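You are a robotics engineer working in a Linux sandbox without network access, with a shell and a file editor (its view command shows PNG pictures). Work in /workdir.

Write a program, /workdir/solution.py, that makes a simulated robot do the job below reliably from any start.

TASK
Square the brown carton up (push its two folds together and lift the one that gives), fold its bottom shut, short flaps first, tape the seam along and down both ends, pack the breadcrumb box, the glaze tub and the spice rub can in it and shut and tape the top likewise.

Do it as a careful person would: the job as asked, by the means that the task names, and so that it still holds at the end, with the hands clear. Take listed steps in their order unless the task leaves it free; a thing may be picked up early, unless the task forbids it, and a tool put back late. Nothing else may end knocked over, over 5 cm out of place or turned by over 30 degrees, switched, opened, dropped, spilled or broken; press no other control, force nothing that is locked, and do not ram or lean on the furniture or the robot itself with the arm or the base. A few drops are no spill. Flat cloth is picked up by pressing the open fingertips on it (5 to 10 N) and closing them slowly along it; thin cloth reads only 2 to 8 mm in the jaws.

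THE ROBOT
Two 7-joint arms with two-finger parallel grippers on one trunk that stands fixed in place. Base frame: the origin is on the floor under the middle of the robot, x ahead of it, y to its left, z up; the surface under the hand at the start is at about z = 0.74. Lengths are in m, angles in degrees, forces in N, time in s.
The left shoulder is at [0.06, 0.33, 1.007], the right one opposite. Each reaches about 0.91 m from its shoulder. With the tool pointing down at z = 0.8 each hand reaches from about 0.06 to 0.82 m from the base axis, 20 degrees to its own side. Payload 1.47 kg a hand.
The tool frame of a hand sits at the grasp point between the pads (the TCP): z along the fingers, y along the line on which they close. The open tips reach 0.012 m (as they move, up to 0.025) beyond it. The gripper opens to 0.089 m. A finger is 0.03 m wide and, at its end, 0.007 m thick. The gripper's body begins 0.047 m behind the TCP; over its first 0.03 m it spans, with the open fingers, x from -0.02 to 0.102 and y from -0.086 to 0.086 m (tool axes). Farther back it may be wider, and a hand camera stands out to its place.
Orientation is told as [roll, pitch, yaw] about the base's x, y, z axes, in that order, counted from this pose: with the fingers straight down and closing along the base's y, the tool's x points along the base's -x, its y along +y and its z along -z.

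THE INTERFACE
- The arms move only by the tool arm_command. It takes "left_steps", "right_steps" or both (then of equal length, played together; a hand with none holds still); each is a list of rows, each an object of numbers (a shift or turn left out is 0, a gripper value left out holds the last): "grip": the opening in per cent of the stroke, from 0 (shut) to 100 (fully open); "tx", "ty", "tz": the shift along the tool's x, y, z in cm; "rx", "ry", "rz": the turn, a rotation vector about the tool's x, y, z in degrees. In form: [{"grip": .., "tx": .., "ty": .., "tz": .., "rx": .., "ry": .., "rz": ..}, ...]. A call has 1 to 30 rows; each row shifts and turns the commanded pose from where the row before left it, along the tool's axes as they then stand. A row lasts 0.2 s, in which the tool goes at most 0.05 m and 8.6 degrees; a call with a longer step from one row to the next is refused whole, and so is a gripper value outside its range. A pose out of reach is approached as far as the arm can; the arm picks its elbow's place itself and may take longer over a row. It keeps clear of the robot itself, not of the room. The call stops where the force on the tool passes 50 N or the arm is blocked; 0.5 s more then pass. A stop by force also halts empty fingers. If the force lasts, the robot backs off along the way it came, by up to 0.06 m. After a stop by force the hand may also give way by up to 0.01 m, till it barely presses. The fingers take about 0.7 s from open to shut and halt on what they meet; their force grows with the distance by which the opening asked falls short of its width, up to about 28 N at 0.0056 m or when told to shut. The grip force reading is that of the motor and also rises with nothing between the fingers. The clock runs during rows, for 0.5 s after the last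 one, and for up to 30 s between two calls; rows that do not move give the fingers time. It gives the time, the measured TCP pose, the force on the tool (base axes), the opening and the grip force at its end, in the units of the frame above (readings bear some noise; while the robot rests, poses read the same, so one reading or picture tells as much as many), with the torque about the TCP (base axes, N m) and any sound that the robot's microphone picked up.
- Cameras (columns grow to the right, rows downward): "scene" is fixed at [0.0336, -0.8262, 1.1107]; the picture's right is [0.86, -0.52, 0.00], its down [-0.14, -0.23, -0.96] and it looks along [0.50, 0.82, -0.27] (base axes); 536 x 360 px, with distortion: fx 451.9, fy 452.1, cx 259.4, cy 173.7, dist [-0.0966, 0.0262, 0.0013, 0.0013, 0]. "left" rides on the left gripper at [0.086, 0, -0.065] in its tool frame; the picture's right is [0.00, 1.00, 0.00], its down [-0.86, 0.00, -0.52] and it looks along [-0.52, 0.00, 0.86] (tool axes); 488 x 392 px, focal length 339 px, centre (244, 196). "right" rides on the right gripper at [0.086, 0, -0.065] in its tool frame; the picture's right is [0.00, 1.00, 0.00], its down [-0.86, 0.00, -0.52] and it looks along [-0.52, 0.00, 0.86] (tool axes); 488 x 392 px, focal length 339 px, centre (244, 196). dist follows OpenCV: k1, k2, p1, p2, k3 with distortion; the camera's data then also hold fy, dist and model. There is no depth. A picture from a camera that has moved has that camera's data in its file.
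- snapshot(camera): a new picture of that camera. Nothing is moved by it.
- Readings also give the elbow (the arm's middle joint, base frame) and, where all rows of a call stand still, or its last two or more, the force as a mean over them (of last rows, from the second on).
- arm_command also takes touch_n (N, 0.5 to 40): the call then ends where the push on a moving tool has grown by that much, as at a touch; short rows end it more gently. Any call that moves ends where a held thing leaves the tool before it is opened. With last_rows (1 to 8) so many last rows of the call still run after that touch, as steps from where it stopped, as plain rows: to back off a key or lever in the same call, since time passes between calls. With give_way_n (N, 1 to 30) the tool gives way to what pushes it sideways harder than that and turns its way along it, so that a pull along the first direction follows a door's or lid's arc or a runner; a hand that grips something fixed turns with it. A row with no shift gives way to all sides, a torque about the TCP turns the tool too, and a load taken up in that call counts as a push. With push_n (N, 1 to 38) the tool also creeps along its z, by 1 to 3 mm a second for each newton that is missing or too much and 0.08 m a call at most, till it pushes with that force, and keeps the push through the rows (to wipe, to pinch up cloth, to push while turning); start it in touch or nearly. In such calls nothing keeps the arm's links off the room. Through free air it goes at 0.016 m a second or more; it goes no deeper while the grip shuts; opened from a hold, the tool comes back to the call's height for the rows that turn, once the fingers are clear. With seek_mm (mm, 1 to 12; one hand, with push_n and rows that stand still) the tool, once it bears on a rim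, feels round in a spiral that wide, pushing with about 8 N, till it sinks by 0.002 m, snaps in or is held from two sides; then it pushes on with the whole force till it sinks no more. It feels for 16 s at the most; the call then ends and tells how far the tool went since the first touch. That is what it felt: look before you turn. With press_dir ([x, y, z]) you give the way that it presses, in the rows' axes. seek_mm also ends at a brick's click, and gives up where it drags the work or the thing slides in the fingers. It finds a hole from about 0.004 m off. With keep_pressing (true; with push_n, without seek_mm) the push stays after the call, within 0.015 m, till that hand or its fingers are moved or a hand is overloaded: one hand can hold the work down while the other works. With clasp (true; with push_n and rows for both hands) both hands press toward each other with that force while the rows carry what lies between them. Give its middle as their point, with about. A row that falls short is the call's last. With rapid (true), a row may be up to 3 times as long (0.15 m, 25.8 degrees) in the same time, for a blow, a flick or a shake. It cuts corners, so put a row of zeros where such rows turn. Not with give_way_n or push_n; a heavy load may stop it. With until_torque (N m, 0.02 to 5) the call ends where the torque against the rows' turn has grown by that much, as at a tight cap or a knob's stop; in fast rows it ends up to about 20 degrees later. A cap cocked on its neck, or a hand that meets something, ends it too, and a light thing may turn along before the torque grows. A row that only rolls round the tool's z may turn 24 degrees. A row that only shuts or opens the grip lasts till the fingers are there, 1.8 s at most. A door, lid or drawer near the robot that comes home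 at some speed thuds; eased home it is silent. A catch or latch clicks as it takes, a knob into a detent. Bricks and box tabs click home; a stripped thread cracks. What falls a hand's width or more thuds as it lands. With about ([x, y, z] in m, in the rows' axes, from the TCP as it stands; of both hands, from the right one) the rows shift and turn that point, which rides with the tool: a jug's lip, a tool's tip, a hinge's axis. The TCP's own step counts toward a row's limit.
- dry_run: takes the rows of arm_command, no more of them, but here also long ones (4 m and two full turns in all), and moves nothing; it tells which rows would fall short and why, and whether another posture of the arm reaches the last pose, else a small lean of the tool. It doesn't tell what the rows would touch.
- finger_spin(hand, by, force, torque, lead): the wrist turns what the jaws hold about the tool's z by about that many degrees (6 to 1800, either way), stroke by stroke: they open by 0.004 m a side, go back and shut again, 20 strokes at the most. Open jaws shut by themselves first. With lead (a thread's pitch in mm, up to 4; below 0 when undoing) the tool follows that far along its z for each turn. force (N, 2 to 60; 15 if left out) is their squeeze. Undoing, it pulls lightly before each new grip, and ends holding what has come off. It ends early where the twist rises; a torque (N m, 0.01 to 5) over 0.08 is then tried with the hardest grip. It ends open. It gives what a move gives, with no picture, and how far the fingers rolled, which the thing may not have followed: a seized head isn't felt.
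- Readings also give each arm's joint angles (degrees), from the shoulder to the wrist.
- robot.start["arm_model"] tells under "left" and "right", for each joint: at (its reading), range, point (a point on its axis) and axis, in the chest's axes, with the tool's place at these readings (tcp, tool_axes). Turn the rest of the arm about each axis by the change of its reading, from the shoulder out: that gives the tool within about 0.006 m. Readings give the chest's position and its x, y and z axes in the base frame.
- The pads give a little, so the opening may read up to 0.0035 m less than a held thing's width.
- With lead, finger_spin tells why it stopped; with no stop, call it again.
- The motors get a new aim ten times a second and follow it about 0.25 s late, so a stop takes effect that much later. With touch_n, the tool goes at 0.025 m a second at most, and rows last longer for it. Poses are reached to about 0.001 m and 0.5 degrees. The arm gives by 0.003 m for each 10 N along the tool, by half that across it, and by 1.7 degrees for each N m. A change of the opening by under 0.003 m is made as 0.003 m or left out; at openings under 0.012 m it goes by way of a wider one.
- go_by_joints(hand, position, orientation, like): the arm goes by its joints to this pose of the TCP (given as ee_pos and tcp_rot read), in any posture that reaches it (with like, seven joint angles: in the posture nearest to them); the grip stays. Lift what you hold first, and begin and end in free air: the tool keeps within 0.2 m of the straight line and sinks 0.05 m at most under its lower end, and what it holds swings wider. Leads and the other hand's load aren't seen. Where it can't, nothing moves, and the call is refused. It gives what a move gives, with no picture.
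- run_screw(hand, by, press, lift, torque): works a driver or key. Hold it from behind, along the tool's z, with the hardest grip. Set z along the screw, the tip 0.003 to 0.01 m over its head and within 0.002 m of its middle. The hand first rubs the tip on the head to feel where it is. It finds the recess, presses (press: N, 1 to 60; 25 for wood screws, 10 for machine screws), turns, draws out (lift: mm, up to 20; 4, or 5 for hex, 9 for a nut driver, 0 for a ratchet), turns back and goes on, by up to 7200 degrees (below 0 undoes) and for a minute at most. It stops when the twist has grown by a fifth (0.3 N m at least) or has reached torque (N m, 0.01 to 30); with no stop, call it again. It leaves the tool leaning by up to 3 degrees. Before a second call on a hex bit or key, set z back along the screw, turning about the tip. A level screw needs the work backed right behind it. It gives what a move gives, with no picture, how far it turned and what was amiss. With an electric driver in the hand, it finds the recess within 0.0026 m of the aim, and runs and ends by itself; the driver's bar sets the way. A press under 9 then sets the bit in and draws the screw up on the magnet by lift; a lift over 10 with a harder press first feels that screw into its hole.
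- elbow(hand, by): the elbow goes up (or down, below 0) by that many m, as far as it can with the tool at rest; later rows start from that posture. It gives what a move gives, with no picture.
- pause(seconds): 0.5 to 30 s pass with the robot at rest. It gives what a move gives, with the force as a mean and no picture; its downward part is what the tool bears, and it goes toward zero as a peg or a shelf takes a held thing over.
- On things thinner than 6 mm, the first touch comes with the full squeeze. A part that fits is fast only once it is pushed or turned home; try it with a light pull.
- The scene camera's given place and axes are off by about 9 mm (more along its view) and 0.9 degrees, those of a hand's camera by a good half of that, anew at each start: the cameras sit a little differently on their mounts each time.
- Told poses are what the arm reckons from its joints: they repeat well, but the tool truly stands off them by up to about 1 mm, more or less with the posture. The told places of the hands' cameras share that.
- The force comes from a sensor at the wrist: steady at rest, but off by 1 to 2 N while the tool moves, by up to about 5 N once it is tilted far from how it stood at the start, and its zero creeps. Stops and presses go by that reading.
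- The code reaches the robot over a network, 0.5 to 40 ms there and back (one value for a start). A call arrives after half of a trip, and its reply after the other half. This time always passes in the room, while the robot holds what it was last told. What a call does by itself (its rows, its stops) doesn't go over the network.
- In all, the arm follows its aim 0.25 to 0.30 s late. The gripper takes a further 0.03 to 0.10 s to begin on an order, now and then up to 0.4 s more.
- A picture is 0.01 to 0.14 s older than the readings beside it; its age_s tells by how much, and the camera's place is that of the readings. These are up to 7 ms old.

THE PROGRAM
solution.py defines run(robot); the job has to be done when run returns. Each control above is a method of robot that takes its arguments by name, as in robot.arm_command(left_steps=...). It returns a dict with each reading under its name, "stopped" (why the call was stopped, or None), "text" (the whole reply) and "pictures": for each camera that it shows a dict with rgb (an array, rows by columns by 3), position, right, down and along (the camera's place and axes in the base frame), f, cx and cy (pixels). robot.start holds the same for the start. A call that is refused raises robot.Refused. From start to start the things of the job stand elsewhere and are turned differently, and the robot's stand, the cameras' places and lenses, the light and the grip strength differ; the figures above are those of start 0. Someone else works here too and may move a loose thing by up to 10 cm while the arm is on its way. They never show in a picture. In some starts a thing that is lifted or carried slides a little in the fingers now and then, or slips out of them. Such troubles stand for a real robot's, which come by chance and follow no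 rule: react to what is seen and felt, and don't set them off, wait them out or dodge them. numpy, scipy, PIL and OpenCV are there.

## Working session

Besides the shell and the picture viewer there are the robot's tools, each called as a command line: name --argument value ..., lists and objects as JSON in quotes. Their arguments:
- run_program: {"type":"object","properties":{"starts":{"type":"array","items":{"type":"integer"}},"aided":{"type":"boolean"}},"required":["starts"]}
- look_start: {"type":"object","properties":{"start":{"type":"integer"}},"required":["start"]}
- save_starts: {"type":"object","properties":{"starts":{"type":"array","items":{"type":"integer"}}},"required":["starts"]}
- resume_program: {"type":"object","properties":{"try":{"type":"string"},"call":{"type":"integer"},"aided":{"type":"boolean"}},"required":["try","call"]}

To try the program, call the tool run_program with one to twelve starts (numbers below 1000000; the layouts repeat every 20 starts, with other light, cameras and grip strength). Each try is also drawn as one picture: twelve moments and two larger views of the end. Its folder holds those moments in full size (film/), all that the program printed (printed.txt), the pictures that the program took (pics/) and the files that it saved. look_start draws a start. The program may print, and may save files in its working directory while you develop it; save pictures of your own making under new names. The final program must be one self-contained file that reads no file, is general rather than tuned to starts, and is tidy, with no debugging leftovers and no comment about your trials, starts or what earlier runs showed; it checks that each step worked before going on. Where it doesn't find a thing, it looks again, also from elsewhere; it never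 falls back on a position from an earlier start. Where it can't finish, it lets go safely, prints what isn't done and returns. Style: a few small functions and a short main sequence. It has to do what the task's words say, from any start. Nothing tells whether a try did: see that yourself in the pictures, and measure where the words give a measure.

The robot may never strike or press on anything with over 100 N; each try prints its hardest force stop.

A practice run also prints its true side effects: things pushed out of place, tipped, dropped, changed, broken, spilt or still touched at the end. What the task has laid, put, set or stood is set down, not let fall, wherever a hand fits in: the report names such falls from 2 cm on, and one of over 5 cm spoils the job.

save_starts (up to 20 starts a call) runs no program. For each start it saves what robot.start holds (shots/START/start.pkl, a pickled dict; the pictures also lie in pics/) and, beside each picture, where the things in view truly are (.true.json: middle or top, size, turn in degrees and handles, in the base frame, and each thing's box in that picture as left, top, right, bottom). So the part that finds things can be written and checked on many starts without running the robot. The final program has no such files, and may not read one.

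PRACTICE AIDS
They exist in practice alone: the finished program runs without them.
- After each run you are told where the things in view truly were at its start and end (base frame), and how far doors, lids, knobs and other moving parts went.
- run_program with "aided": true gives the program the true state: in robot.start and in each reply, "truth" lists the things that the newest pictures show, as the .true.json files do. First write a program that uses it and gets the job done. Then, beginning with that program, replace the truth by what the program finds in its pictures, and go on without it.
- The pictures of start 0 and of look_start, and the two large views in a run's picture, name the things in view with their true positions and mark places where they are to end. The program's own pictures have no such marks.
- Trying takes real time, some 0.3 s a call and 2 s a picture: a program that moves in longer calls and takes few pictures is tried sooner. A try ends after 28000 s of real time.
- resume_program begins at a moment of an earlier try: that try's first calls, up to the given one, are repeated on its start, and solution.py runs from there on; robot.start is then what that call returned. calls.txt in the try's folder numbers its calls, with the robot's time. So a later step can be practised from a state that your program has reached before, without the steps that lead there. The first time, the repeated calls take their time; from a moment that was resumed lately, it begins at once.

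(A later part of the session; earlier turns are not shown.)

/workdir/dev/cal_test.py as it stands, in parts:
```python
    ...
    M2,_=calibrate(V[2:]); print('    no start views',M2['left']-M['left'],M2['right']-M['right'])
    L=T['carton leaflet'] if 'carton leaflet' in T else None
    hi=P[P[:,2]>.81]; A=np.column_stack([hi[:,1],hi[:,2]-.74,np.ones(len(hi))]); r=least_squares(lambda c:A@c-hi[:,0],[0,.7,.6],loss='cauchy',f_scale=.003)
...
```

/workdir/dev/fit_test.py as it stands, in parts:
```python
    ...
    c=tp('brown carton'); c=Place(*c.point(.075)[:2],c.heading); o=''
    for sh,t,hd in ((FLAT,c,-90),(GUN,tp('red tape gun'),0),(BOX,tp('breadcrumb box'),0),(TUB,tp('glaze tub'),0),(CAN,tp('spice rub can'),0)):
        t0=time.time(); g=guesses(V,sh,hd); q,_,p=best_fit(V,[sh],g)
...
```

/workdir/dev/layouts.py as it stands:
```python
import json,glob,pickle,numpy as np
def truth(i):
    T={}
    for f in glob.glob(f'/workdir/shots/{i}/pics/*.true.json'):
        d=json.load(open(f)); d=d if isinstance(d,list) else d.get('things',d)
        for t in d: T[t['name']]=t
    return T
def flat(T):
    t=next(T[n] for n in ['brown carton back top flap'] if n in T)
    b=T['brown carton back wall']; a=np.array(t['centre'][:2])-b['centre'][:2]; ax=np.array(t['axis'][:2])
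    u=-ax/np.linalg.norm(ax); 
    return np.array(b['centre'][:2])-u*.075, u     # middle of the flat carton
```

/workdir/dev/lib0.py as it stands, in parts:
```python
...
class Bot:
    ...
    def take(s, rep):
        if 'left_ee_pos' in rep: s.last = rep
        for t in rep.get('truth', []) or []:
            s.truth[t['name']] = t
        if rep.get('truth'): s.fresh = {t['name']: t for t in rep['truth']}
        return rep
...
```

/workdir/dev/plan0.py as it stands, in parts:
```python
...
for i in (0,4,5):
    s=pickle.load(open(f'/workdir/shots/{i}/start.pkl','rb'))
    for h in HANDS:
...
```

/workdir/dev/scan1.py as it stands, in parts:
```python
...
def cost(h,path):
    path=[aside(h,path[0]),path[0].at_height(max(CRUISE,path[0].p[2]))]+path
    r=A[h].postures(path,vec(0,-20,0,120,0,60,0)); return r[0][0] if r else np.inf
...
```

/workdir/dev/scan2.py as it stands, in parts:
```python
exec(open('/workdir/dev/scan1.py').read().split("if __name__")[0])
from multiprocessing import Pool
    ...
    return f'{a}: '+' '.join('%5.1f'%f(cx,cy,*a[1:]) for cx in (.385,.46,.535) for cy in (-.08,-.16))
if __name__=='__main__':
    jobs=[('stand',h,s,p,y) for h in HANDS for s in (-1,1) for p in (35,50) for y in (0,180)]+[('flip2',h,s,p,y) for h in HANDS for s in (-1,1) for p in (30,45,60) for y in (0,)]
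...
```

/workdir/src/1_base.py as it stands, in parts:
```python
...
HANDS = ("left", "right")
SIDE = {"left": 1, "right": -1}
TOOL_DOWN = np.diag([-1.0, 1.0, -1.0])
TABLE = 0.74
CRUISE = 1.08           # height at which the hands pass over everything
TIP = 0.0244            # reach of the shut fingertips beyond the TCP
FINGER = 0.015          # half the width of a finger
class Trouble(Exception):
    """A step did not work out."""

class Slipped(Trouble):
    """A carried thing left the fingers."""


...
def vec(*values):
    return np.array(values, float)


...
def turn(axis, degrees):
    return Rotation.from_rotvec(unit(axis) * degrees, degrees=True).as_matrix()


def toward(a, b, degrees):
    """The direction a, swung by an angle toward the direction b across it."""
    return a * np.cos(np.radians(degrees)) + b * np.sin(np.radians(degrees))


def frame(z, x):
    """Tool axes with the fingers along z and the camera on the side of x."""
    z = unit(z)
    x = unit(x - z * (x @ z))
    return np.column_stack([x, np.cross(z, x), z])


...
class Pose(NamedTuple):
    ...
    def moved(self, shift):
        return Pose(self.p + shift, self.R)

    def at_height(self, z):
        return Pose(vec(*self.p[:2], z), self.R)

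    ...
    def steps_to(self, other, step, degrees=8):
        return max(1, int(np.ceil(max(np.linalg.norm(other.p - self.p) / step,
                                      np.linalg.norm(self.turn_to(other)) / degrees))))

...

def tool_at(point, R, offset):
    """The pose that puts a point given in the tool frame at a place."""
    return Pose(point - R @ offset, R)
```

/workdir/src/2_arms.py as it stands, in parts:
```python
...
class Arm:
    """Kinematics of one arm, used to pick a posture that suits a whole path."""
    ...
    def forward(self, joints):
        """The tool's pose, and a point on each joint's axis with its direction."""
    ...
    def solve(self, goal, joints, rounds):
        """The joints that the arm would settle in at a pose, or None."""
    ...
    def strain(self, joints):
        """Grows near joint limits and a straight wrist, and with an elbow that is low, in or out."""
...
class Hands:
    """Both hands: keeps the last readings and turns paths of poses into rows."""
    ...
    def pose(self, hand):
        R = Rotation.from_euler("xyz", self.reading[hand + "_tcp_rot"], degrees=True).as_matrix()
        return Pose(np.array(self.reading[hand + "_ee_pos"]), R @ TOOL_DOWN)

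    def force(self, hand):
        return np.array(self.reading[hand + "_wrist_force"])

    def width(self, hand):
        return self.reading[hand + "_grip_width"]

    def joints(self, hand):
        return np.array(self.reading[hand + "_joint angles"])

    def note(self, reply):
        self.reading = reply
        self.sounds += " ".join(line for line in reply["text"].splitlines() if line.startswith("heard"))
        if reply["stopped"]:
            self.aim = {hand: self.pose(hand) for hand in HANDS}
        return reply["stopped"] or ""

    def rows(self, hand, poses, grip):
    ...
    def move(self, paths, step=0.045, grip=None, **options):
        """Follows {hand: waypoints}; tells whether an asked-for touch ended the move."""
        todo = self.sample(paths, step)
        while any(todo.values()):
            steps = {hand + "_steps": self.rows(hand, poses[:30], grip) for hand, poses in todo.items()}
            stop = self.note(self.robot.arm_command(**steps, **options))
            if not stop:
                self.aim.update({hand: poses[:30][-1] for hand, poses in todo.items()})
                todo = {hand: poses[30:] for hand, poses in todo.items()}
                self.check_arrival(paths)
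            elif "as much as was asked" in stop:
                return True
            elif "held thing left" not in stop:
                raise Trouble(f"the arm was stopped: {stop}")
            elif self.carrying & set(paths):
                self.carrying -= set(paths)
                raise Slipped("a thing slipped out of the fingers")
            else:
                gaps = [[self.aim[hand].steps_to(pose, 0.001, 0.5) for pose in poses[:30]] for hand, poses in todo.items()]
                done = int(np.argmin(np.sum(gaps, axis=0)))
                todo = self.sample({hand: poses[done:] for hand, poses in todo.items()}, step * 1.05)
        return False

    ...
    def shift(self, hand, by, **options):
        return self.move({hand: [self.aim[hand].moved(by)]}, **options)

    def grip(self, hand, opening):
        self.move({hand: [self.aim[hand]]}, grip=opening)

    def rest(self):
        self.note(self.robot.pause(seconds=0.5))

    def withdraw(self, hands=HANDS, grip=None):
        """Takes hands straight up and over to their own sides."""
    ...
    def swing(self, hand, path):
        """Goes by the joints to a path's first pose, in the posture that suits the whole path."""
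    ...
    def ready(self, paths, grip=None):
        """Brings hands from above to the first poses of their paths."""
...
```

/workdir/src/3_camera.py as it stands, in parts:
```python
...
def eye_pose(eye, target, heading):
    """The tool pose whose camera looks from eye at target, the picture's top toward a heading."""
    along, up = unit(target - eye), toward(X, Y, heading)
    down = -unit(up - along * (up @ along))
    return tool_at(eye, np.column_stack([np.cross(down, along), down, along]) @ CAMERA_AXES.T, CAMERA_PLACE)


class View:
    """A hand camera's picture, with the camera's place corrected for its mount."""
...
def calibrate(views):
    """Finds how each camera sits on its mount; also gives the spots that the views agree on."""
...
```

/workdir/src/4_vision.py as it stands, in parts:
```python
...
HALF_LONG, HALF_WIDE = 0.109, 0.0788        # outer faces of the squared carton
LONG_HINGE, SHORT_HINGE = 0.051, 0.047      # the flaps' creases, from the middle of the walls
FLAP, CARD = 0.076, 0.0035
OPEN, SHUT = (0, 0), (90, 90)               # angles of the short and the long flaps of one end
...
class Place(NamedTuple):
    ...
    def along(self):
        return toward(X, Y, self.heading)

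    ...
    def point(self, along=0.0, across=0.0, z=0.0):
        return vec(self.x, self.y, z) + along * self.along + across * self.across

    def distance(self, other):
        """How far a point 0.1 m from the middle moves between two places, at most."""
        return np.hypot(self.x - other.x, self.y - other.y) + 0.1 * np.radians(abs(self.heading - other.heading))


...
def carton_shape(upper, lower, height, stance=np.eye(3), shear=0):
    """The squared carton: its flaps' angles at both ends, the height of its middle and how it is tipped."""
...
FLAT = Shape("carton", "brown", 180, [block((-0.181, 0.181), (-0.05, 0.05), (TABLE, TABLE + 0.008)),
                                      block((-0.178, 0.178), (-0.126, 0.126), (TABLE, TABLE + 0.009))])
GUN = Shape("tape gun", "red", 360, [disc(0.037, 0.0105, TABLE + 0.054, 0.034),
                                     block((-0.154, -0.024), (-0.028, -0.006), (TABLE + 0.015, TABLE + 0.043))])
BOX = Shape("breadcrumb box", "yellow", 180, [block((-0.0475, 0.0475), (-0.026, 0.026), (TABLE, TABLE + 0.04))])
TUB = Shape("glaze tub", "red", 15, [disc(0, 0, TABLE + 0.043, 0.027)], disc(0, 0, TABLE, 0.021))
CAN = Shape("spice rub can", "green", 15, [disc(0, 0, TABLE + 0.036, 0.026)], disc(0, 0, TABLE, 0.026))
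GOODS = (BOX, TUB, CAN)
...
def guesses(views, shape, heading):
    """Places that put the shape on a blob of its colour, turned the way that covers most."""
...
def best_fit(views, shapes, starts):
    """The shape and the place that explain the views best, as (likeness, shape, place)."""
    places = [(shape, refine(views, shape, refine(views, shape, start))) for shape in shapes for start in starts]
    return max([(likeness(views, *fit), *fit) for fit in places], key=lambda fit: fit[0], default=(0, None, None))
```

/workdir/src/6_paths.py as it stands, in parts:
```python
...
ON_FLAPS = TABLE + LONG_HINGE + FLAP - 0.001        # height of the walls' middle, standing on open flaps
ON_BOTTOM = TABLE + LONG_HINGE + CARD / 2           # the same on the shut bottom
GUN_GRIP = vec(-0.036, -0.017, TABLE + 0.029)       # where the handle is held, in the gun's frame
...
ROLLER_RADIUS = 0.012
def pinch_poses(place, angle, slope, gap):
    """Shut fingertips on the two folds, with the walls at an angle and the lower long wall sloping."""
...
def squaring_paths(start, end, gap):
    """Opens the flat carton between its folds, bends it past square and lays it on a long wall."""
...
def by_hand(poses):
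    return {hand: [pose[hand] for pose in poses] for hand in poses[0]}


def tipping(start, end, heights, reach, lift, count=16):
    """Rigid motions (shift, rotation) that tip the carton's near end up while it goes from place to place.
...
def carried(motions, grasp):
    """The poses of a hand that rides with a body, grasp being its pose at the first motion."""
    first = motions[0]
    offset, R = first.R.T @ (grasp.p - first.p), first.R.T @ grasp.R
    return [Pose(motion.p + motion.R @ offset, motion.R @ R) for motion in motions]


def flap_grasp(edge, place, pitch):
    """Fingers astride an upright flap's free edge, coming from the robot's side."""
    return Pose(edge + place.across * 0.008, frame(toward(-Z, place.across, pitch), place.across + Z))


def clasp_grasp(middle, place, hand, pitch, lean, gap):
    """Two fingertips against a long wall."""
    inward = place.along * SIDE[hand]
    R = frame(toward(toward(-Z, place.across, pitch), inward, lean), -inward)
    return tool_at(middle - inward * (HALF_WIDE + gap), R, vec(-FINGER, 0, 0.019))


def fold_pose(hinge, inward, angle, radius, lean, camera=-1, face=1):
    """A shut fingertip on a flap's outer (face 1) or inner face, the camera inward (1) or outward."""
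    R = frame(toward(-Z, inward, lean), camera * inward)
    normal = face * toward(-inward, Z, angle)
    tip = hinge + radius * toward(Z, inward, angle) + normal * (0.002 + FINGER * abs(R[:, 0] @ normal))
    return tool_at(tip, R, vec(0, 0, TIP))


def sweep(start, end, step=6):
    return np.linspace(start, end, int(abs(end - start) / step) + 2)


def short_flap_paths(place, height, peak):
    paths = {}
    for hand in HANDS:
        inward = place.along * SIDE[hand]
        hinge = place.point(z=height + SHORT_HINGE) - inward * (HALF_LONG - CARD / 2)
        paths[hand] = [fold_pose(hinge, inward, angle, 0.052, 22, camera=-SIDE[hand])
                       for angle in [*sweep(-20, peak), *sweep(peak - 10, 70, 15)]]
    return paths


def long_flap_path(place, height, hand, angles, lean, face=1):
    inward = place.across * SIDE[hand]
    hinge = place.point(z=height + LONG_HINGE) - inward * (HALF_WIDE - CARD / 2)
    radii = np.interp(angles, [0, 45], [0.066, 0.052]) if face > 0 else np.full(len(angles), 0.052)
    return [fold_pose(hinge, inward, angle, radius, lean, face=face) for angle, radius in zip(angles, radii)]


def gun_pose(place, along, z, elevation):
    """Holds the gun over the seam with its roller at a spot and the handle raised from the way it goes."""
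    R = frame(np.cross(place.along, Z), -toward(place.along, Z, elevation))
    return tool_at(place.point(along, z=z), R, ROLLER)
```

```bash
cd /workdir
cat > src/5_scene.py <<'E'

# ---------------------------------------------------------------- what is on the table

OUTLOOKS = {"left": [((0.45, 0.12, 1.25), (0.62, -0.05), -80), ((0.42, 0.16, 1.25), (0.46, 0.14), 0),
                     ((0.45, 0.22, 1.2), (0.58, -0.08), 60)],
            "right": [((0.45, -0.26, 1.25), (0.62, -0.15), 80), ((0.42, -0.3, 1.25), (0.46, -0.28), 0),
                      ((0.45, -0.36, 1.2), (0.58, -0.1), -60)]}
FOOTPRINTS = {GUN.name: [(0.04, 0.01, 0.064), (-0.05, -0.017, 0.02), (-0.12, -0.017, 0.02), (0.13, -0.04, 0.03)],
              BOX.name: [(along, 0, 0.03) for along in (-0.024, 0, 0.024)],
              TUB.name: [(0, 0, 0.027)], CAN.name: [(0, 0, 0.026)]}
LEAFLET_LEAN = 0.58


def leaflet_foot(spots):
    """The line x = a * y + b where the leaning leaflet stands, from the spots seen above the things."""
    x, y, z = spots[spots[:, 2] > TABLE + 0.07].T
    if len(x) < 20:
        return vec(0, 1)
    foot = x - LEAFLET_LEAN * (z - TABLE)
    line = vec(0, np.median(foot))
    for scale in (0.03, 0.005):
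        line = least_squares(lambda line: np.polyval(line, y) - foot, line, loss="cauchy", f_scale=scale).x
    return line


class Scene:
    """Where the things were last seen, and the room that they leave."""

    def __init__(self, hands):
        self.hands = hands
        self.mounts = dict.fromkeys(HANDS, np.zeros(6))
        self.places = {FLAT.name: Place(0.45, -0.1, -90), GUN.name: Place(0.5, -0.4, 0)}
        self.places.update({good.name: Place(0.45, 0.2, 0) for good in GOODS})
        self.leaflet = None

    def view(self, hand):
        return View(hand, self.hands.robot.snapshot(camera=hand)["pictures"][hand], self.mounts[hand])

    def views_from(self, outlooks):
        views = []
        for hand, spots in outlooks.items():
            self.hands.withdraw(outlooks)
            for eye, target, heading in spots:
                self.hands.swing(hand, [eye_pose(vec(*eye), vec(*target, TABLE), heading)])
                views.append(self.view(hand))
        return views

    def survey(self):
        pictures = self.hands.robot.start["pictures"]
        views = [View(hand, pictures[hand], self.mounts[hand]) for hand in HANDS] + self.views_from(OUTLOOKS)
        self.mounts, spots = calibrate(views)
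        self.leaflet = leaflet_foot(spots)
        for shape in (FLAT, GUN, *GOODS):
            if not self.identify(views, [shape]):
                self.find(shape)

    def identify(self, views, shapes):
        """Notes where the views show a thing, and gives the one of its shapes that it has."""
        known = self.places[shapes[0].name]
        fit, shape, place = best_fit(views, shapes, [known])
        if fit < 0.9:
            gun_hub = self.places[GUN.name].point(0.04)
            for candidate in shapes:
                starts = [start for start in guesses(views, candidate, known.heading)
                          if candidate is not TUB or np.linalg.norm(start.point() - gun_hub) > 0.06]
                fit, shape, place = max((fit, shape, place), best_fit(views, [candidate], starts), key=lambda f: f[0])
        if fit > 0.75:
            self.places[shape.name] = place
            return shape

    def find(self, *shapes, hands=HANDS):
        """Looks at where a thing was, then round it, then all over the table."""
        x, y, _ = self.places[shapes[0].name]
        near = {hand: [((x - 0.04, np.clip(y + SIDE[hand] * 0.2, -0.4, 0.2), 1.26), (x + 0.02, y), 60 * SIDE[hand])]
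                for hand in hands}
        for outlooks in (near, {hand: OUTLOOKS[hand] for hand in hands}):
            shape = self.identify(self.views_from(outlooks), shapes)
            if shape:
                return shape
        raise Trouble(f"the {shapes[0].name} was not found")

    def approach(self, shape, plan, height, grip):
        """Brings hands over the start of the paths planned for a thing's place, and looks if it is still there."""
        for _ in range(4):
            known = self.places[shape.name]
            paths = {hand: [path[0].at_height(height)] + path for hand, path in plan(known).items()}
            self.hands.ready(paths, grip)
            fit, _, place = best_fit([self.view(hand) for hand in paths], [shape], [known])
            if fit > 0.6 and place.distance(known) < 0.02:
                self.places[shape.name] = place
                self.hands.move({hand: [path[0].at_height(height)] for hand, path in plan(place).items()})
                return place
            self.find(shape, hands=tuple(paths))
        raise Trouble(f"the {shape.name} does not stay where it was seen")

    def room(self, point):
        """The distance from a point on the table to the nearest thing other than the carton."""
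        gaps = [np.linalg.norm(point - self.places[name].point(along, across)) - radius
                for name, discs in FOOTPRINTS.items() if name in self.places for along, across, radius in discs]
        return min(*gaps, np.polyval(self.leaflet, point[1]) - point[0])

    def roomiest(self, places, wanted):
        """The first of some places at which points (along, across) have the room wanted, else the best."""
        return max(places, key=lambda place: min(0, *(self.room(place.point(u, v)) - room for u, v, room in wanted)))

    def work_x(self, y):
        """As far from the table's edge as the leaflet lets the tape gun go behind the carton."""
        return min(0.53, np.polyval(self.leaflet, y - 0.02) - 0.21)

    def work_spot(self):
        """Where the carton is folded, taped and packed, its seam running toward the robot's right arm."""
        spots = [(self.work_x(y), y) for y in np.arange(-0.1, -0.165, -0.01)]
        places = [Place(x, y, -164 - 110 * (x - 0.44) + 120 * (y + 0.11)) for x, y in spots]
        return self.roomiest(places, [(u, v, 0.06) for u in (-0.08, 0, 0.08) for v in (-0.14, 0.08)])
E
python3 - <<'E'
s=open('/workdir/src/6_paths.py').read()
s=s.replace('''def gun_pose(place''','''def seam_pose(place, top):
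    """Two fingertips on the shut long flaps, one on each side of the seam near its end."""
    return tool_at(place.point(0.075, z=top), frame(toward(-Z, -place.along, 26), place.along), vec(0, 0, 0.02))


def steadying_pose(place, top):
    """Two fingertips on the left long flap, out of the way of the tape gun."""
    R = frame(toward(-Z, place.across, 40), -place.across)
    return tool_at(place.point(-0.02, -0.052, top), R, vec(FINGER, 0, 0.019))


def gun_grasp(place):
    return Pose(place.point(*GUN_GRIP), frame(-Z, place.along))


def gun_pose(place''')
s+='''

def taping_legs(place, top):
    """The gun's way as named legs: the roller comes from the right, runs up the far wall, along and down."""
    wall = HALF_LONG + ROLLER_RADIUS
    legs = {"come": [(-wall - 0.014, 0.06, 95), (-wall - 0.014, -0.055, 95)],
            "up": [(-wall, -0.008, 95), (-wall - 0.003, 0, 95)],
            "over": [(-0.113, 0.008, 95), (-0.104, 0.011, 95)],
            "half": [(-0.03, 0.012, 90)],
            "on": [(0.03, 0.012, 75), (0.1, 0.012, 48)],
            "round": [(0.112, 0.012, 47), (0.124, 0.008, 46), (0.129, -0.002, 45), (0.129, -0.014, 45)],
            "down": [(wall, -0.06, 45), (wall, -0.06, 55)],
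            "leave": [(wall + 0.03, -0.06, 58), (wall + 0.04, 0.07, 58)]}
    poses = {name: [gun_pose(place, along, top + z, elevation) for along, z, elevation in leg]
             for name, leg in legs.items()}
    beside = gun_pose(place, -0.08, max(top + 0.06, 0.93), 80).moved(place.across * 0.2)
    poses["come"].insert(0, beside)
    poses["leave"].append(beside)
    return poses


def packing_grasp(place, good, heading):
    """Fingers by the top of a good, tilted so that the camera rises, the camera toward a heading."""
    side = toward(X, Y, heading)
    return tool_at(place.point(z=good.solids[0][:, 2].max() - 0.015), frame(toward(-Z, side, 11), side), vec(0, 0, 0.02))
'''
open('/workdir/src/6_paths.py','w').write(s)
E
cat > src/7_steps.py <<'E'

# ---------------------------------------------------------------- steps

LYING = carton_shape(OPEN, OPEN, TABLE + HALF_WIDE, turn(X, 90))
ON_END = carton_shape(OPEN, SHUT, TABLE + HALF_LONG, np.column_stack([Z, -X, -Y]))


class End(NamedTuple):
    """One end of the carton while it is uppermost."""
    name: str
    lower: tuple        # the flaps at the other end
    height: float       # of the walls' middle
    peak: float         # how far its short flaps can be bent
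    spread: float       # the angle at which its long flaps stand

    def shape(self, short=0, long=0):
        return carton_shape((short, long), self.lower, self.height)

    @property
    def top(self):
        return self.height + LONG_HINGE + CARD / 2


BOTTOM = End("bottom", OPEN, ON_FLAPS, 135, 0)
TOP = End("top", SHUT, ON_BOTTOM, 122, -45)
ROOF = 47               # the angle to which folded long flaps spring back


def make_room(scene):
    """Slides the flat carton on the table if something stands too near one of its folds."""
    def plan(place):
        moves = sorted(itertools.product(np.arange(-0.08, 0.05, 0.02), (-0.02, 0, 0.02), range(-16, 17, 8)),
                       key=lambda move: np.linalg.norm(np.multiply(move, (1, 1, 0.003))))
        wanted = [(u, v, -0.005) for u in np.linspace(-0.18, 0.18, 7) for v in np.linspace(-0.126, 0.126, 7)]
        goal = scene.roomiest([Place(*np.add(place, move)) for move in moves],
                              wanted + [(u, v, 0.034) for u in (-0.181, 0.181) for v in (-0.015, 0.015)])
        return {hand: [Pose(spot.point(-0.1 * SIDE[hand], z=TABLE + TIP + 0.02), frame(-Z, spot.across))
                       for spot in (place, goal)] for hand in HANDS}

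    hands, (start, goal) = scene.hands, plan(scene.places[FLAT.name])["left"]
    if np.linalg.norm(goal.p - start.p) < 0.001:
        return
    paths = plan(scene.approach(FLAT, plan, TABLE + 0.12, grip=0))
    hands.move({hand: path[:1] for hand, path in paths.items()})
    for hand in HANDS:
        hands.press(hand, -Z, 5, 0.022)
    hands.move({hand: [path[1].at_height(hands.aim[hand].p[2])] for hand, path in paths.items()}, step=0.008)
    scene.find(FLAT)


def square(scene):
    """Pinches the flat carton between its folds, opens it and bends it till it stays square."""
    hands = scene.hands
    make_room(scene)
    wanted = [(u, v, 0.01) for u in (-0.22, -0.18, -0.14, 0.11) for v in (-0.03, 0.03)]
    wanted += [(u, v, 0.02) for u in (-0.11, 0.11) for v in (-0.12, -0.06, 0.06, 0.12)]
    end = scene.roomiest([Place(scene.work_x(y), y, -90) for y in np.arange(-0.1, -0.225, -0.01)], wanted)
    start = scene.approach(FLAT, lambda place: squaring_paths(place, end, 0.007), TABLE + 0.12, grip=0)
    hands.move(by_hand([pinch_poses(start, 0, 0, 0.007)]), step=0.015)
    free = hands.force("right") - hands.force("left")
    for gap in np.arange(0.002, -0.0045, -0.001):
        hands.move(by_hand([pinch_poses(start, 0, 0, gap)]), step=0.004)
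        pinch = (hands.force("right") - hands.force("left") - free) @ start.along / 2
        if pinch > 6:
            break
    if pinch < 2:
        raise Missed("the carton's folds were not felt")
    hands.move(squaring_paths(start, end, 0), step=0.02)
    hands.move({hand: [hands.aim[hand].moved(-end.along * SIDE[hand] * 0.02)] for hand in HANDS}, step=0.01)
    scene.places[FLAT.name] = end
    if scene.find(LYING, FLAT) is not LYING:
        raise Missed("the carton did not open")


def carry(scene, hand, path, opening):
    """Takes the carton by a flap at the first pose of a path and sets it down at the last."""
    hands = scene.hands
    hands.move({hand: [backed(path[0], 0.04)]})
    hands.move({hand: path[:1]}, step=0.015)
    hands.take(hand, 0.0005, 0.008)
    hands.move({hand: path[:-1]}, step=0.025)
    hands.move({hand: path[-1:]}, step=0.006)
    hands.release(hand, opening)
    hands.move({hand: [backed(path[-1], 0.05)]}, step=0.025)


def tip_up(scene, lying, standing, half_side, half_up, height):
    """Stands the lying carton on its far end by its left flap, and turns that flap away from the robot."""
    goal = scene.work_spot()

    def path(place):
        edge = place.point(CARD / 2 - half_side, -LONG_HINGE - FLAP, TABLE + 2 * half_up - HALF_WIDE)
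        motions = tipping(place, goal, (TABLE + half_up, height), (height - TABLE, half_up), 0.02)
        return carried(motions, flap_grasp(edge, place, 40))

    place = scene.approach(lying, lambda place: {"right": [backed(path(place)[0], 0.08)] + path(place)},
                           TABLE + 2 * half_up + 0.04, grip=40)
    carry(scene, "right", path(place), 40)
    scene.places[lying.name] = goal._replace(heading=goal.heading + 90 * (lying is ON_END))
    if scene.find(standing, lying) is not standing:
        raise Missed("the carton did not stand up")


def swivel(scene, end):
    """Brings the standing carton to the work spot by one of its long flaps."""
    goal, shape = scene.work_spot(), end.shape()

    def path(place):
        start = place._replace(heading=goal.heading + (place.heading - goal.heading + 45) % 180 - 45)
        spots = [Place(*(start + np.subtract(goal, start) * k)) for k in np.linspace(0, 1, 12)]
        poses = [Pose(spot.point(0, CARD / 2 - HALF_WIDE, end.top + 0.066), frame(-Z, -spot.along)) for spot in spots]
        return poses[:1] + [pose.moved(Z * 0.008) for pose in poses] + poses[-1:]

    for _ in range(3):
        poses = path(scene.places[shape.name])
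        if poses[0].steps_to(poses[-1], 0.018, 5) == 1:
            scene.places[shape.name] = scene.places[shape.name].facing(goal.heading)
            return
        carry(scene, "right", path(scene.approach(shape, lambda place: {"right": path(place)}, CRUISE, grip=40)), 40)
        scene.places[shape.name] = goal
        scene.find(shape)
    raise Trouble("the carton does not stay at the work spot")


def tumble(scene):
    """Clasps the carton by its long walls and lays it on its far end, the open top toward the robot."""
    hands, spot = scene.hands, scene.work_spot()
    goal = Place(spot.x + 0.04, spot.y, spot.heading + 90)

    def paths(place, gap):
        start = place._replace(heading=place.heading + 90)
        motions = tipping(start, goal, (ON_FLAPS, TABLE + HALF_LONG), (HALF_LONG, ON_FLAPS - TABLE), 0.012)
        return {hand: carried(motions, clasp_grasp(start.point(0, -0.012, ON_FLAPS), start, hand, 40, 46, gap))
                for hand in HANDS}

    place = scene.approach(BOTTOM.shape(*SHUT), lambda place: paths(place, 0.025), BOTTOM.top + 0.08, grip=55)
    hands.move({hand: path[:1] for hand, path in paths(place, 0.025).items()})
    free = hands.force("right") - hands.force("left")
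    for gap in (0.006, *np.arange(0.003, -0.007, -0.0015)):
        hands.move({hand: path[:1] for hand, path in paths(place, gap).items()}, step=0.006)
        if (hands.force("right") - hands.force("left") - free) @ place.across > 4:
            break
    else:
        raise Missed("the carton's walls were not felt")
    hands.move({hand: path[1:] for hand, path in paths(place, gap).items()}, step=0.03, clasp=True, push_n=5)
    hands.move({hand: path[-1:] for hand, path in paths(place, 0.025).items()}, step=0.008)
    scene.places[ON_END.name] = goal
    scene.find(ON_END)


def fold_short_flaps(scene, end):
    hands = scene.hands
    place = scene.approach(end.shape(0, end.spread), lambda place: short_flap_paths(place, end.height, -20, end.peak),
                           end.top + 0.14, grip=0)
    paths = short_flap_paths(place, end.height, -20, end.peak)
    hands.move({hand: path[:1] for hand, path in paths.items()})
    free = {hand: hands.force(hand) for hand in HANDS}
    hands.move(paths, step=0.02)
    felt = min(np.linalg.norm(hands.force(hand) - free[hand]) for hand in HANDS)
    hands.move(short_flap_paths(place, end.height, end.peak, 70), step=0.02)
    if felt < 1.5:
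        raise Missed(f"a short flap of the {end.name} was not felt")


def fold_long_flaps(scene, end):
    """Folds the right long flap while the left hand keeps the short ones down, then the left one."""
    hands, shape = scene.hands, end.shape(end.peak / 2, end.spread)

    def flap(place, hand, start, stop):
        return long_flap_path(place, end.height, hand, sweep(start, stop), 35 - 5 * SIDE[hand])

    def plan(place):
        hold = Pose(place.point(0, -0.03, end.height + SHORT_HINGE - 0.014), frame(-Z, -place.across))
        second = flap(place, "left", end.spread - 20, 88)
        return {"left": [hold, hold.at_height(CRUISE), second[0].at_height(CRUISE)] + second,
                "right": flap(place, "right", end.spread - 20, 88)}

    scene.find(shape)
    place = scene.approach(shape, plan, end.top + 0.14, grip={"left": 100, "right": 0})
    paths = plan(place)
    hands.move({"left": [paths["left"][0].moved(Z * 0.06)], "right": paths["right"][:1]})
    hands.move({"left": paths["left"][:1]}, step=0.012)
    hands.move({"right": flap(place, "right", end.spread - 20, 70)}, step=0.015)
    hands.move({"left": paths["left"][1:2]})
    hands.move({"left": paths["left"][2:4]}, grip=0)
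    hands.move({"right": flap(place, "right", 70, 88)}, step=0.015)
    hands.move({"left": paths["left"][3:]}, step=0.015)
    folded = end.shape(ROOF, ROOF)
    if scene.find(folded, shape) is not folded:
        raise Missed(f"the long flaps of the {end.name} did not fold")


def spread_long_flaps(scene):
    """Bends the top's long flaps outward, since a hand does not fit between them."""
    def plan(place):
        return {hand: long_flap_path(place, TOP.height, hand, [*sweep(25, -85), *sweep(-75, -35, 15)], 0, face=-1)
                for hand in HANDS}

    scene.hands.move(plan(scene.approach(TOP.shape(), plan, TOP.top + 0.14, grip=0)), step=0.02)
    spread = TOP.shape(0, TOP.spread)
    if scene.find(spread, TOP.shape()) is not spread:
        raise Missed("the long flaps did not stay open")


def pack(scene, good, along):
    """Sets a good into the carton, the box across its middle and the round ones at the ends."""
    hands, carton = scene.hands, scene.places[FLAT.name]

    def path(place):
        heading = carton.heading + (270 if good is BOX else 180 if along > 0 else 360)
        goal = Place(*carton.point(along, -0.012 * (good is BOX))[:2], heading)
        start = place.facing(heading).heading if good is BOX else heading
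        grasp, inside = packing_grasp(place, good, start), packing_grasp(goal, good, heading).moved(Z * 0.016)
        clear = TOP.top + FLAP + 0.075
        return [grasp, grasp.at_height(clear), inside.at_height(clear), inside]

    poses = path(scene.approach(good, lambda place: {"left": path(place)}, TABLE + 0.13, grip=85))
    hands.move({"left": poses[:1]}, step=0.02)
    hands.take("left", 0.044, 0.058)
    hands.move({"left": poses[1:3]}, step=0.035)
    hands.move({"left": poses[3:]}, step=0.02)
    hands.release("left", 70)
    hands.move({"left": poses[2:3]}, step=0.03)
    del scene.places[good.name]


def tape(scene, end):
    """Holds the long flaps shut with the left hand and runs the tape gun up, along and down."""
    hands, roof = scene.hands, end.shape(ROOF, ROOF)
    place = scene.approach(roof, lambda place: {"left": [seam_pose(place, end.top)]}, end.top + 0.12, grip=50)
    hands.move({"left": [seam_pose(place, end.top + 0.07)]})
    free = hands.force("left")
    hands.move({"left": [seam_pose(place, end.top + 0.008)]}, step=0.01)
    hands.press("left", -Z, 15, 0.02, free)

    legs = taping_legs(place, end.top)
    way = sum(legs.values(), [])
    grasp = gun_grasp(scene.approach(GUN, lambda gun: {"right": [gun_grasp(gun), gun_grasp(gun).at_height(1)] + way},
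                                     TABLE + 0.15, grip=50))
    hands.move({"right": [grasp]}, step=0.015)
    hands.take("right", 0.017, 0.027)
    hands.move({"right": [grasp.at_height(1)] + legs["come"][:-1]}, step=0.035)
    hands.move({"right": legs["come"][-1:]}, step=0.02)
    hands.sounds = ""

    def roll(names, push, newtons, reach):
        hands.press("right", push, newtons, reach, free)
        poses = sum((legs[name] for name in names), [])
        depth = (hands.aim["right"].p - poses[0].p) @ push
        hands.move({"right": [pose.moved(push * depth) for pose in poses]}, step=0.006)

    free = hands.force("right")
    roll(["up"], place.along, 7, 0.04)
    hands.move({"right": legs["over"]}, step=0.003)
    roll(["half"], -Z, 6, 0.012)
    steady = steadying_pose(place, end.top)
    hands.move({"left": [hands.aim["left"].moved(Z * 0.05 + place.along * 0.02)]})
    hands.shift("left", Z * 0.05 - place.across * 0.15)
    hands.ready({"left": [steady.moved(Z * 0.06 - place.across * 0.06), steady]}, grip=60)
    hands.move({"left": [steady.moved(Z * 0.008)]}, step=0.02)
    hands.press("left", -Z, 14, 0.025)
    roll(["on"], -Z, 6, 0.012)
    hands.move({"right": legs["round"]}, step=0.003)
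    roll(["down"], -place.along, 7, 0.035)
    hands.move({"right": legs["leave"][:1]}, step=0.01)
    hands.move({"right": legs["leave"][1:] + [grasp.at_height(1), grasp.moved(Z * 0.02)]}, step=0.035)
    hands.move({"right": [grasp.moved(-Z * 0.01)]}, step=0.004, touch_n=4)
    hands.release("right", 50)
    hands.shift("left", Z * 0.05 - place.across * 0.03)
    taped = end.shape(*SHUT)
    if scene.find(taped, roof) is not taped or "rip" not in hands.sounds:
        raise Missed(f"the tape does not hold the {end.name}")


# ---------------------------------------------------------------- the job

JOB = [("look over the table", Scene.survey),
       ("square the carton", square),
       ("stand it bottom up", tip_up, LYING, BOTTOM.shape(), HALF_LONG, HALF_WIDE, ON_FLAPS),
       ("set it straight", swivel, BOTTOM),
       ("fold the bottom's short flaps", fold_short_flaps, BOTTOM),
       ("fold the bottom's long flaps", fold_long_flaps, BOTTOM),
       ("tape the bottom", tape, BOTTOM),
       ("lay the carton over", tumble),
       ("stand it top up", tip_up, ON_END, TOP.shape(), HALF_WIDE, HALF_LONG, ON_BOTTOM),
       ("set it straight again", swivel, TOP),
       ("open the top wide", spread_long_flaps),
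       ("pack the breadcrumb box", pack, BOX, 0),
       ("pack the glaze tub", pack, TUB, -0.066),
       ("pack the spice rub can", pack, CAN, 0.066),
       ("fold the top's short flaps", fold_short_flaps, TOP),
       ("fold the top's long flaps", fold_long_flaps, TOP),
       ("tape the top", tape, TOP)]
E
python3 - <<'E'
s=open('/workdir/src/1_base.py').read()
s=s.replace('''class Slipped(Trouble):
    """A carried thing left the fingers."""''','''class Missed(Trouble):
    """A step failed in a way that allows another attempt."""''')
s=s.replace('''def tool_at(point''','''def backed(pose, distance):
    return pose.moved(-distance * pose.R[:, 2])


def tool_at(point''')
open('/workdir/src/1_base.py','w').write(s)
s=open('/workdir/src/2_arms.py').read()
s=s.replace('raise Slipped(','raise Missed(')
s=s.replace('''            steps = {hand + "_steps": self.rows(hand, poses[:30], grip) for hand, poses in todo.items()}''',
'''            steps = {hand + "_steps": self.rows(hand, poses[:30], grip[hand] if isinstance(grip, dict) else grip)
                     for hand, poses in todo.items()}''')
s=s.replace('''    def rest(self):
        self.note(self.robot.pause(seconds=0.5))
''','''    def take(self, hand, least, most):
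        """Shuts the fingers and checks that they hold something of the right width."""
        self.grip(hand, 0)
        if not least <= self.width(hand) <= most:
            self.grip(hand, 100 * min(1, (most + 0.025) / 0.089))
            raise Missed(f"the {hand} hand did not get hold")
        self.carrying.add(hand)

    def release(self, hand, opening):
        self.carrying.discard(hand)
        self.grip(hand, opening)

    def press(self, hand, direction, newtons, reach, free=None):
        """Creeps along a direction until the hand pushes that much harder than when it was free."""
        start, free = self.aim[hand].p, self.force(hand) if free is None else free
        while (missing := newtons - (free - self.force(hand)) @ direction) > 0.5:
            if (self.aim[hand].p - start) @ direction > reach:
                raise Missed(f"the {hand} hand felt nothing to press on")
            self.shift(hand, direction * np.clip(missing * 0.0004, 0.001, 0.003))
''')
open('/workdir/src/2_arms.py','w').write(s)
s=open('/workdir/src/4_vision.py').read()
s=s.replace('''    def distance(self, other):''','''    def facing(self, heading):
        """The same place, told from the end that points nearer to a heading."""
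        return self._replace(heading=heading + (self.heading - heading + 90) % 180 - 90)

    def distance(self, other):''')
open('/workdir/src/4_vision.py','w').write(s)
s=open('/workdir/src/6_paths.py').read()
s=s.replace('def short_flap_paths(place, height, peak):','def short_flap_paths(place, height, start, stop):')
s=s.replace('''        paths[hand] = [fold_pose(hinge, inward, angle, 0.052, 22, camera=-SIDE[hand])
                       for angle in [*sweep(-20, peak), *sweep(peak - 10, 70, 15)]]''','''        paths[hand] = [fold_pose(hinge, inward, angle, 0.052, 22, camera=-SIDE[hand]) for angle in sweep(start, stop)]''')
s=s.replace("angles, [0, 45]","angles, [0, 45]")
open('/workdir/src/6_paths.py','w').write(s)
E
```

```text
(no output)
```

```bash
cd /workdir && python3 - <<'E'
s=open('src/7_steps.py').read()
s=s.replace("*sweep(-75, -35, 15)], 0, face=-1)","*sweep(-75, -35, 15)], 25, face=-1)")
s=s.replace('''        edge = place.point(CARD / 2 - half_side, -LONG_HINGE - FLAP, TABLE + 2 * half_up - HALF_WIDE)
''','''        spot = place.point(CARD / 2 - half_side, -0.115, TABLE + 2 * half_up - HALF_WIDE)
''').replace("carried(motions, flap_grasp(edge, place, 40))","carried(motions, Pose(spot, frame(toward(-Z, place.across, 43), Z)))")
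s=s.replace('''        grasp, inside = packing_grasp(place, good, start), packing_grasp(goal, good, heading).moved(Z * 0.016)
''','''        grasp, inside = packing_grasp(place, good, start), packing_grasp(goal, good, heading).moved(Z * 0.018)
''').replace('''    hands.release("left", 70)''','''    hands.shift("left", -Z * 0.016, step=0.003, touch_n=2.5)
    hands.release("left", 70)''')
s=s.replace('''        second = flap(place, "left", end.spread - 20, 88)
        return {"left": [hold, hold.at_height(CRUISE), second[0].at_height(CRUISE)] + second,
                "right": flap(place, "right", end.spread - 20, 88)}
''','''        first, second = (flap(place, hand, end.spread - 20, 88) for hand in ("right", "left"))
        outside = backed(second[0], 0.05)
        return {"left": [hold, hold.at_height(CRUISE), outside.at_height(CRUISE), outside] + second,
                "right": [backed(first[0], 0.05)] + first}
''').replace('''    hands.move({"left": paths["left"][:1]}, step=0.012)
''','''    hands.move({"left": paths["left"][:1], "right": paths["right"][1:2]}, step=0.012)
''')
open('src/7_steps.py','w').write(s)
s=open('src/6_paths.py').read()
a=s.index('def flap_grasp'); b=s.index('def clasp_grasp'); s=s[:a]+s[b:]
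s=s.replace('''    """Fingers by the top of a good, tilted so that the camera rises, the camera toward a heading."""
    side = toward(X, Y, heading)
    return tool_at(place.point(z=good.solids[0][:, 2].max() - 0.015), frame(toward(-Z, side, 11), side), vec(0, 0, 0.02))''',
'''    """Fingertips by the top of a good, the camera toward a heading, tilted so that the hand fits in the carton."""
    side = toward(X, Y, heading)
    R = frame(toward(-Z, side, 11 if good is BOX else -12), side)
    return tool_at(place.point(z=good.solids[0][:, 2].max() - 0.015), R, vec(0, 0, 0.02))''')
open('src/6_paths.py','w').write(s)
E
cat > src/8_main.py <<'E'


def run(robot):
    scene = Scene(Hands(robot))
    for done, (name, step, *arguments) in enumerate(JOB):
        try:
            step(scene, *arguments)
        except (Trouble, robot.Refused) as trouble:
            print(f"Could not {name}: {trouble}. Not done: {', '.join(job[0] for job in JOB[done:])}.")
            break
    scene.hands.withdraw()
E
cat > dev/fake.py <<'E'
"""kinematic stand-in for the robot: checks code and postures over the 20 layouts"""
import sys,pickle,glob,time,traceback
sys.path.insert(0,'/workdir/dev')
from layouts import truth,flat
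for f in sorted(glob.glob('/workdir/src/*.py')): exec(compile(open(f).read(),f,'exec'))
GUNS={0:(.45,-.43,10),2:(.40,-.46,10),4:(.53,-.40,10),6:(.54,-.44,10),8:(.42,-.42,20),10:(.42,-.4,10),11:(.47,-.42,36),16:(.47,-.40,10),17:(.55,-.40,10),18:(.5,-.45,20),19:(.55,-.36,10)}
class Fake:
    class Refused(Exception): pass
    def __init__(s,i):
        s.start=pickle.load(open(f'/workdir/shots/{i}/start.pkl','rb')); s.A={h:Arm(s.start,h) for h in HANDS}
        s.q={h:np.array(s.start[h+'_joint angles']) for h in HANDS}; s.P={h:s.A[h].forward(s.q[h])[0] for h in HANDS}; s.t=0; s.worst={h:0 for h in HANDS}; s.g=dict(left=.089,right=.089)
        s.start=dict(s.start,**s.reply())
    def reply(s):
        r=dict(t=s.t,stopped=None,text='heard: rip')
        for h in HANDS:
            r[h+'_ee_pos']=s.P[h].p; r[h+'_tcp_rot']=Rotation.from_matrix(s.P[h].R@TOOL_DOWN).as_euler('xyz',degrees=True)
            r[h+'_joint angles']=s.q[h]; r[h+'_wrist_force']=s.P[h].p*0+np.random.randn(3)*30; r[h+'_grip_width']=s.g[h]
        return r
    def arm_command(s,**k):
        for h in HANDS:
            for r in k.get(h+'_steps',[]):
                d=vec(r['tx'],r['ty'],r['tz'])/100; w=vec(r['rx'],r['ry'],r['rz']); assert np.linalg.norm(d)<=.05 and np.linalg.norm(w)<=8.6
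                P=s.P[h]; s.P[h]=Pose(P.p+P.R@d,P.R@Rotation.from_rotvec(w,degrees=True).as_matrix())
                q=s.A[h].solve(s.P[h],s.q[h],20)
                if q is None: raise Trouble(f'{h} out of reach at {s.P[h].p.round(3)} q={s.q[h].round()}')
                s.q[h]=q; s.worst[h]=max(s.worst[h],s.A[h].strain(q))
        s.t+=.5+.2*max(len(k.get(h+'_steps',[])) for h in HANDS); return s.reply()
    def go_by_joints(s,hand,position,orientation,like):
        s.t+=1+np.abs(s.q[hand]-like).max()/60; s.q[hand]=np.array(like); s.P[hand]=s.A[hand].forward(s.q[hand])[0]; s.worst[hand]=max(s.worst[hand],s.A[hand].strain(s.q[hand])); return s.reply()
def setup(i):
    T=truth(i); R=Fake(i); S=Scene(Hands(R)); c,u=flat(T)
    tp=lambda n:Place(*T[n]['centre'][:2],T[n]['yaw'])
    P={'carton':Place(*c,np.degrees(np.arctan2(u[1],u[0]))),'tape gun':tp('red tape gun') if 'red tape gun' in T else Place(*GUNS[i]),**{g.name:tp(g.name) for g in GOODS}}
    L=tp('carton leaflet') if 'carton leaflet' in T else {11:Place(.74,-.1,-110),13:Place(.78,-.1,-90),15:Place(.81,-.1,-90),17:Place(.82,-.1,-90),18:Place(.73,-.1,-95)}[i]
    f=L.point(0,-.0965); a=L.along[0]/L.along[1]
    def survey(s): s.views_from(OUTLOOKS); s.places=P; s.leaflet=vec(a,f[0]-a*f[1])
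    JOB[0]=('survey',survey); return R,S
Scene.view=lambda s,h:None
Scene.identify=lambda s,v,shapes:shapes[0]
best_fit=lambda v,shapes,starts:(1,shapes[0],starts[0])
Hands.take=lambda s,*a:None
Hands.press=lambda s,h,d,*a:s.shift(h,d*.01)
def one(i):
    R,S=setup(i); o=f'{i:2d}'
    for n,(name,step,*args) in enumerate(JOB):
        R.worst={h:0 for h in HANDS}
        for _ in range(6):
            try: step(S,*args); break
            except Missed: continue
            except Trouble as e: o+=f'\n     [{name}: {e}]'; S.hands.aim={h:R.A[h].forward(R.q[h])[0] for h in HANDS}; R.P=dict(S.hands.aim); break
        w=max(R.worst.values())
        if w>4: o+=f' {n}{"LR"[R.worst["right"]==w]}:{w:.0f}'
        if n==0: o+=' W=%.3f %.3f %.0f'%S.work_spot()
    return o+f' t={R.t:.0f}'
if __name__=='__main__':
    from multiprocessing import Pool
    for r in Pool(2).imap(one,[int(a) for a in sys.argv[1:]] or range(20)): print(r,flush=True)
E
time OMP_NUM_THREADS=1 python3 dev/fake.py 5 0
```

```text
 5 W=0.427 -0.160 -169 1L:15
     [fold the bottom's short flaps: the left arm has no posture for its next path] 6L:44 7L:8 11L:5
     [pack the glaze tub: left out of reach at [ 0.426 -0.152  1.08 ] q=[ 49.  44.  14.  41. -14. 106. 159.]]
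     [pack the spice rub can: left out of reach at [ 0.426 -0.152  1.08 ] q=[ 49.  44.  14.  41. -14. 106. 159.]]
     [fold the top's short flaps: left out of reach at [ 0.426 -0.152  1.08 ] q=[ 49.  44.  14.  41. -14. 106. 159.]]
     [fold the top's long flaps: left out of reach at [ 0.426 -0.152  1.08 ] q=[ 49.  44.  14.  41. -14. 106. 159.]]
     [tape the top: left out of reach at [ 0.426 -0.152  1.08 ] q=[ 49.  44.  14.  41. -14. 106. 159.]] t=345
 0 0L:16 W=0.396 -0.100 -158 1L:5
     [fold the bottom's short flaps: the left arm has no posture for its next path] 7L:6 8R:8 11L:11 12L:6
     [fold the top's short flaps: the left arm has no posture for its next path] 15L:177 16L:5 t=478/workdir/src/2_arms.py:147: UserWarning: Gimbal lock detected. Setting third angle to zero since it is not possible to uniquely determine all angles.
  stop = self.note(self.robot.arm_command(**steps, **options))
/workdir/src/2_arms.py:222: UserWarning: Gimbal lock detected. Setting third angle to zero since it is not possible to uniquely determine all angles.
  stop = self.note(self.robot.go_by_joints(hand=hand, position=pose.p.tolist(),
/workdir/src/2_arms.py:147: UserWarning: Gimbal lock detected. Setting third angle to zero since it is not possible to uniquely determine all angles.
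  stop = self.note(self.robot.arm_command(**steps, **options))
/workdir/src/2_arms.py:222: UserWarning: Gimbal lock detected. Setting third angle to zero since it is not possible to uniquely determine all angles.
  stop = self.note(self.robot.go_by_joints(hand=hand, position=pose.p.tolist(),

real	0m10.466s
user	0m18.203s
sys	0m0.082s
```

```bash
cd /workdir && cat > dev/scan3.py <<'E'
exec(open('/workdir/dev/scan1.py').read().split("if __name__")[0])
import warnings; warnings.simplefilter('ignore')
from multiprocessing import Pool
def work(cx,cy): return Place(cx,cy,196-110*(cx-.44)+120*(cy+.11)-360)
def short(cx,cy,hand,far,cam,lean,h):
    P=work(cx,cy); inward=P.along*(1 if far else -1); hinge=P.point(z=h+SHORT_HINGE)-inward*.107
    return cost(hand,[fold_pose(hinge,inward,a,.052,lean,camera=cam) for a in (-20,45,135)])
def table(jobs):
    for r in Pool(2).imap(row,jobs): print(r,flush=True)
def row(a):
    f=globals()[a[0]]
    return f'{a}: '+' '.join('%5.1f'%f(cx,cy,*a[1:]) for cx in (.385,.46,.53) for cy in (-.10,-.16))
if __name__=='__main__':
    table([('short',h,far,cam,lean,ON_FLAPS) for h in HANDS for far in (1,0) for cam in (1,-1) for lean in (22,12)])
E
time OMP_NUM_THREADS=1 python3 dev/scan3.py; python3 - <<'E'
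import pickle; s=pickle.load(open('/workdir/shots/0/start.pkl','rb')); print(s['arm_model']['left'])
E
```

```text
('short', 'left', 1, 1, 22, 0.866):   inf   inf   inf   inf   inf   inf
('short', 'left', 1, 1, 12, 0.866):   0.0   inf   inf   inf   inf   inf
('short', 'left', 1, -1, 22, 0.866):   inf   inf   inf   inf   inf   inf
('short', 'left', 1, -1, 12, 0.866):   0.0   inf   inf   inf   inf   inf
('short', 'left', 0, 1, 22, 0.866):   3.6   4.8   4.5   6.1   0.5   1.7
('short', 'left', 0, 1, 12, 0.866):   3.4   5.1   0.8   1.9   0.1   0.1
('short', 'left', 0, -1, 22, 0.866):   3.4   5.2   1.9   4.8   0.0   0.3
('short', 'left', 0, -1, 12, 0.866):   3.7   5.8   0.1   0.6   0.0   0.1
('short', 'right', 1, 1, 22, 0.866):   inf   4.2   inf   inf   inf   inf
('short', 'right', 1, 1, 12, 0.866):   6.0   4.2   inf   0.6   inf   inf
('short', 'right', 1, -1, 22, 0.866):   inf   0.0   inf   inf   inf   inf
('short', 'right', 1, -1, 12, 0.866):   0.0   0.0   inf   0.0   inf   inf
('short', 'right', 0, 1, 22, 0.866):   1.5   2.9   0.0   0.1   0.0   0.0
('short', 'right', 0, 1, 12, 0.866):   0.1   0.4   0.0   0.0   0.0   0.0
('short', 'right', 0, -1, 22, 0.866):   1.3   2.9   0.1   0.2   0.0   0.0
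('short', 'right', 0, -1, 12, 0.866):   0.5   0.4   0.0   0.0   0.0   0.0
{'at': [24.67, -19.39, -4.36, 127.82, -1.53, 71.54, -158.98], 'range': [[-175.0, 175.0], [-116.0, 118.0], [-175.0, 175.0], [-3.0, 181.0], [-175.0, 175.0], [-95.0, 178.0], [-175.0, 175.0]], 'point': [[0.06, 0.33, 0.0], [0.06, 0.33, 0.0], [-0.0284, 0.3706, 0.2764], [0.0181, 0.3536, 0.2938], [0.345, 0.2301, 0.2587], [0.345, 0.2301, 0.2587], [0.4159, 0.2028, 0.1616]], 'axis': [[0.0, 0.0, -1.0], [0.4174, 0.9087, 0.0], [0.3017, -0.1386, -0.9433], [0.351, 0.936, -0.0253], [-0.8852, 0.3405, 0.317], [0.359, 0.9333, 0.0], [0.0003, -0.0002, 1.0]], 'slides': [False, False, False, False, False, False, False], 'tcp': [0.4158, 0.2029, 0.0118], 'tool_axes': [[-1.0, 0.0004, 0.0003], [0.0004, 1.0, 0.0002], [-0.0003, 0.0002, -1.0]]}
real	0m4.591s
user	0m8.670s
sys	0m0.063s
```

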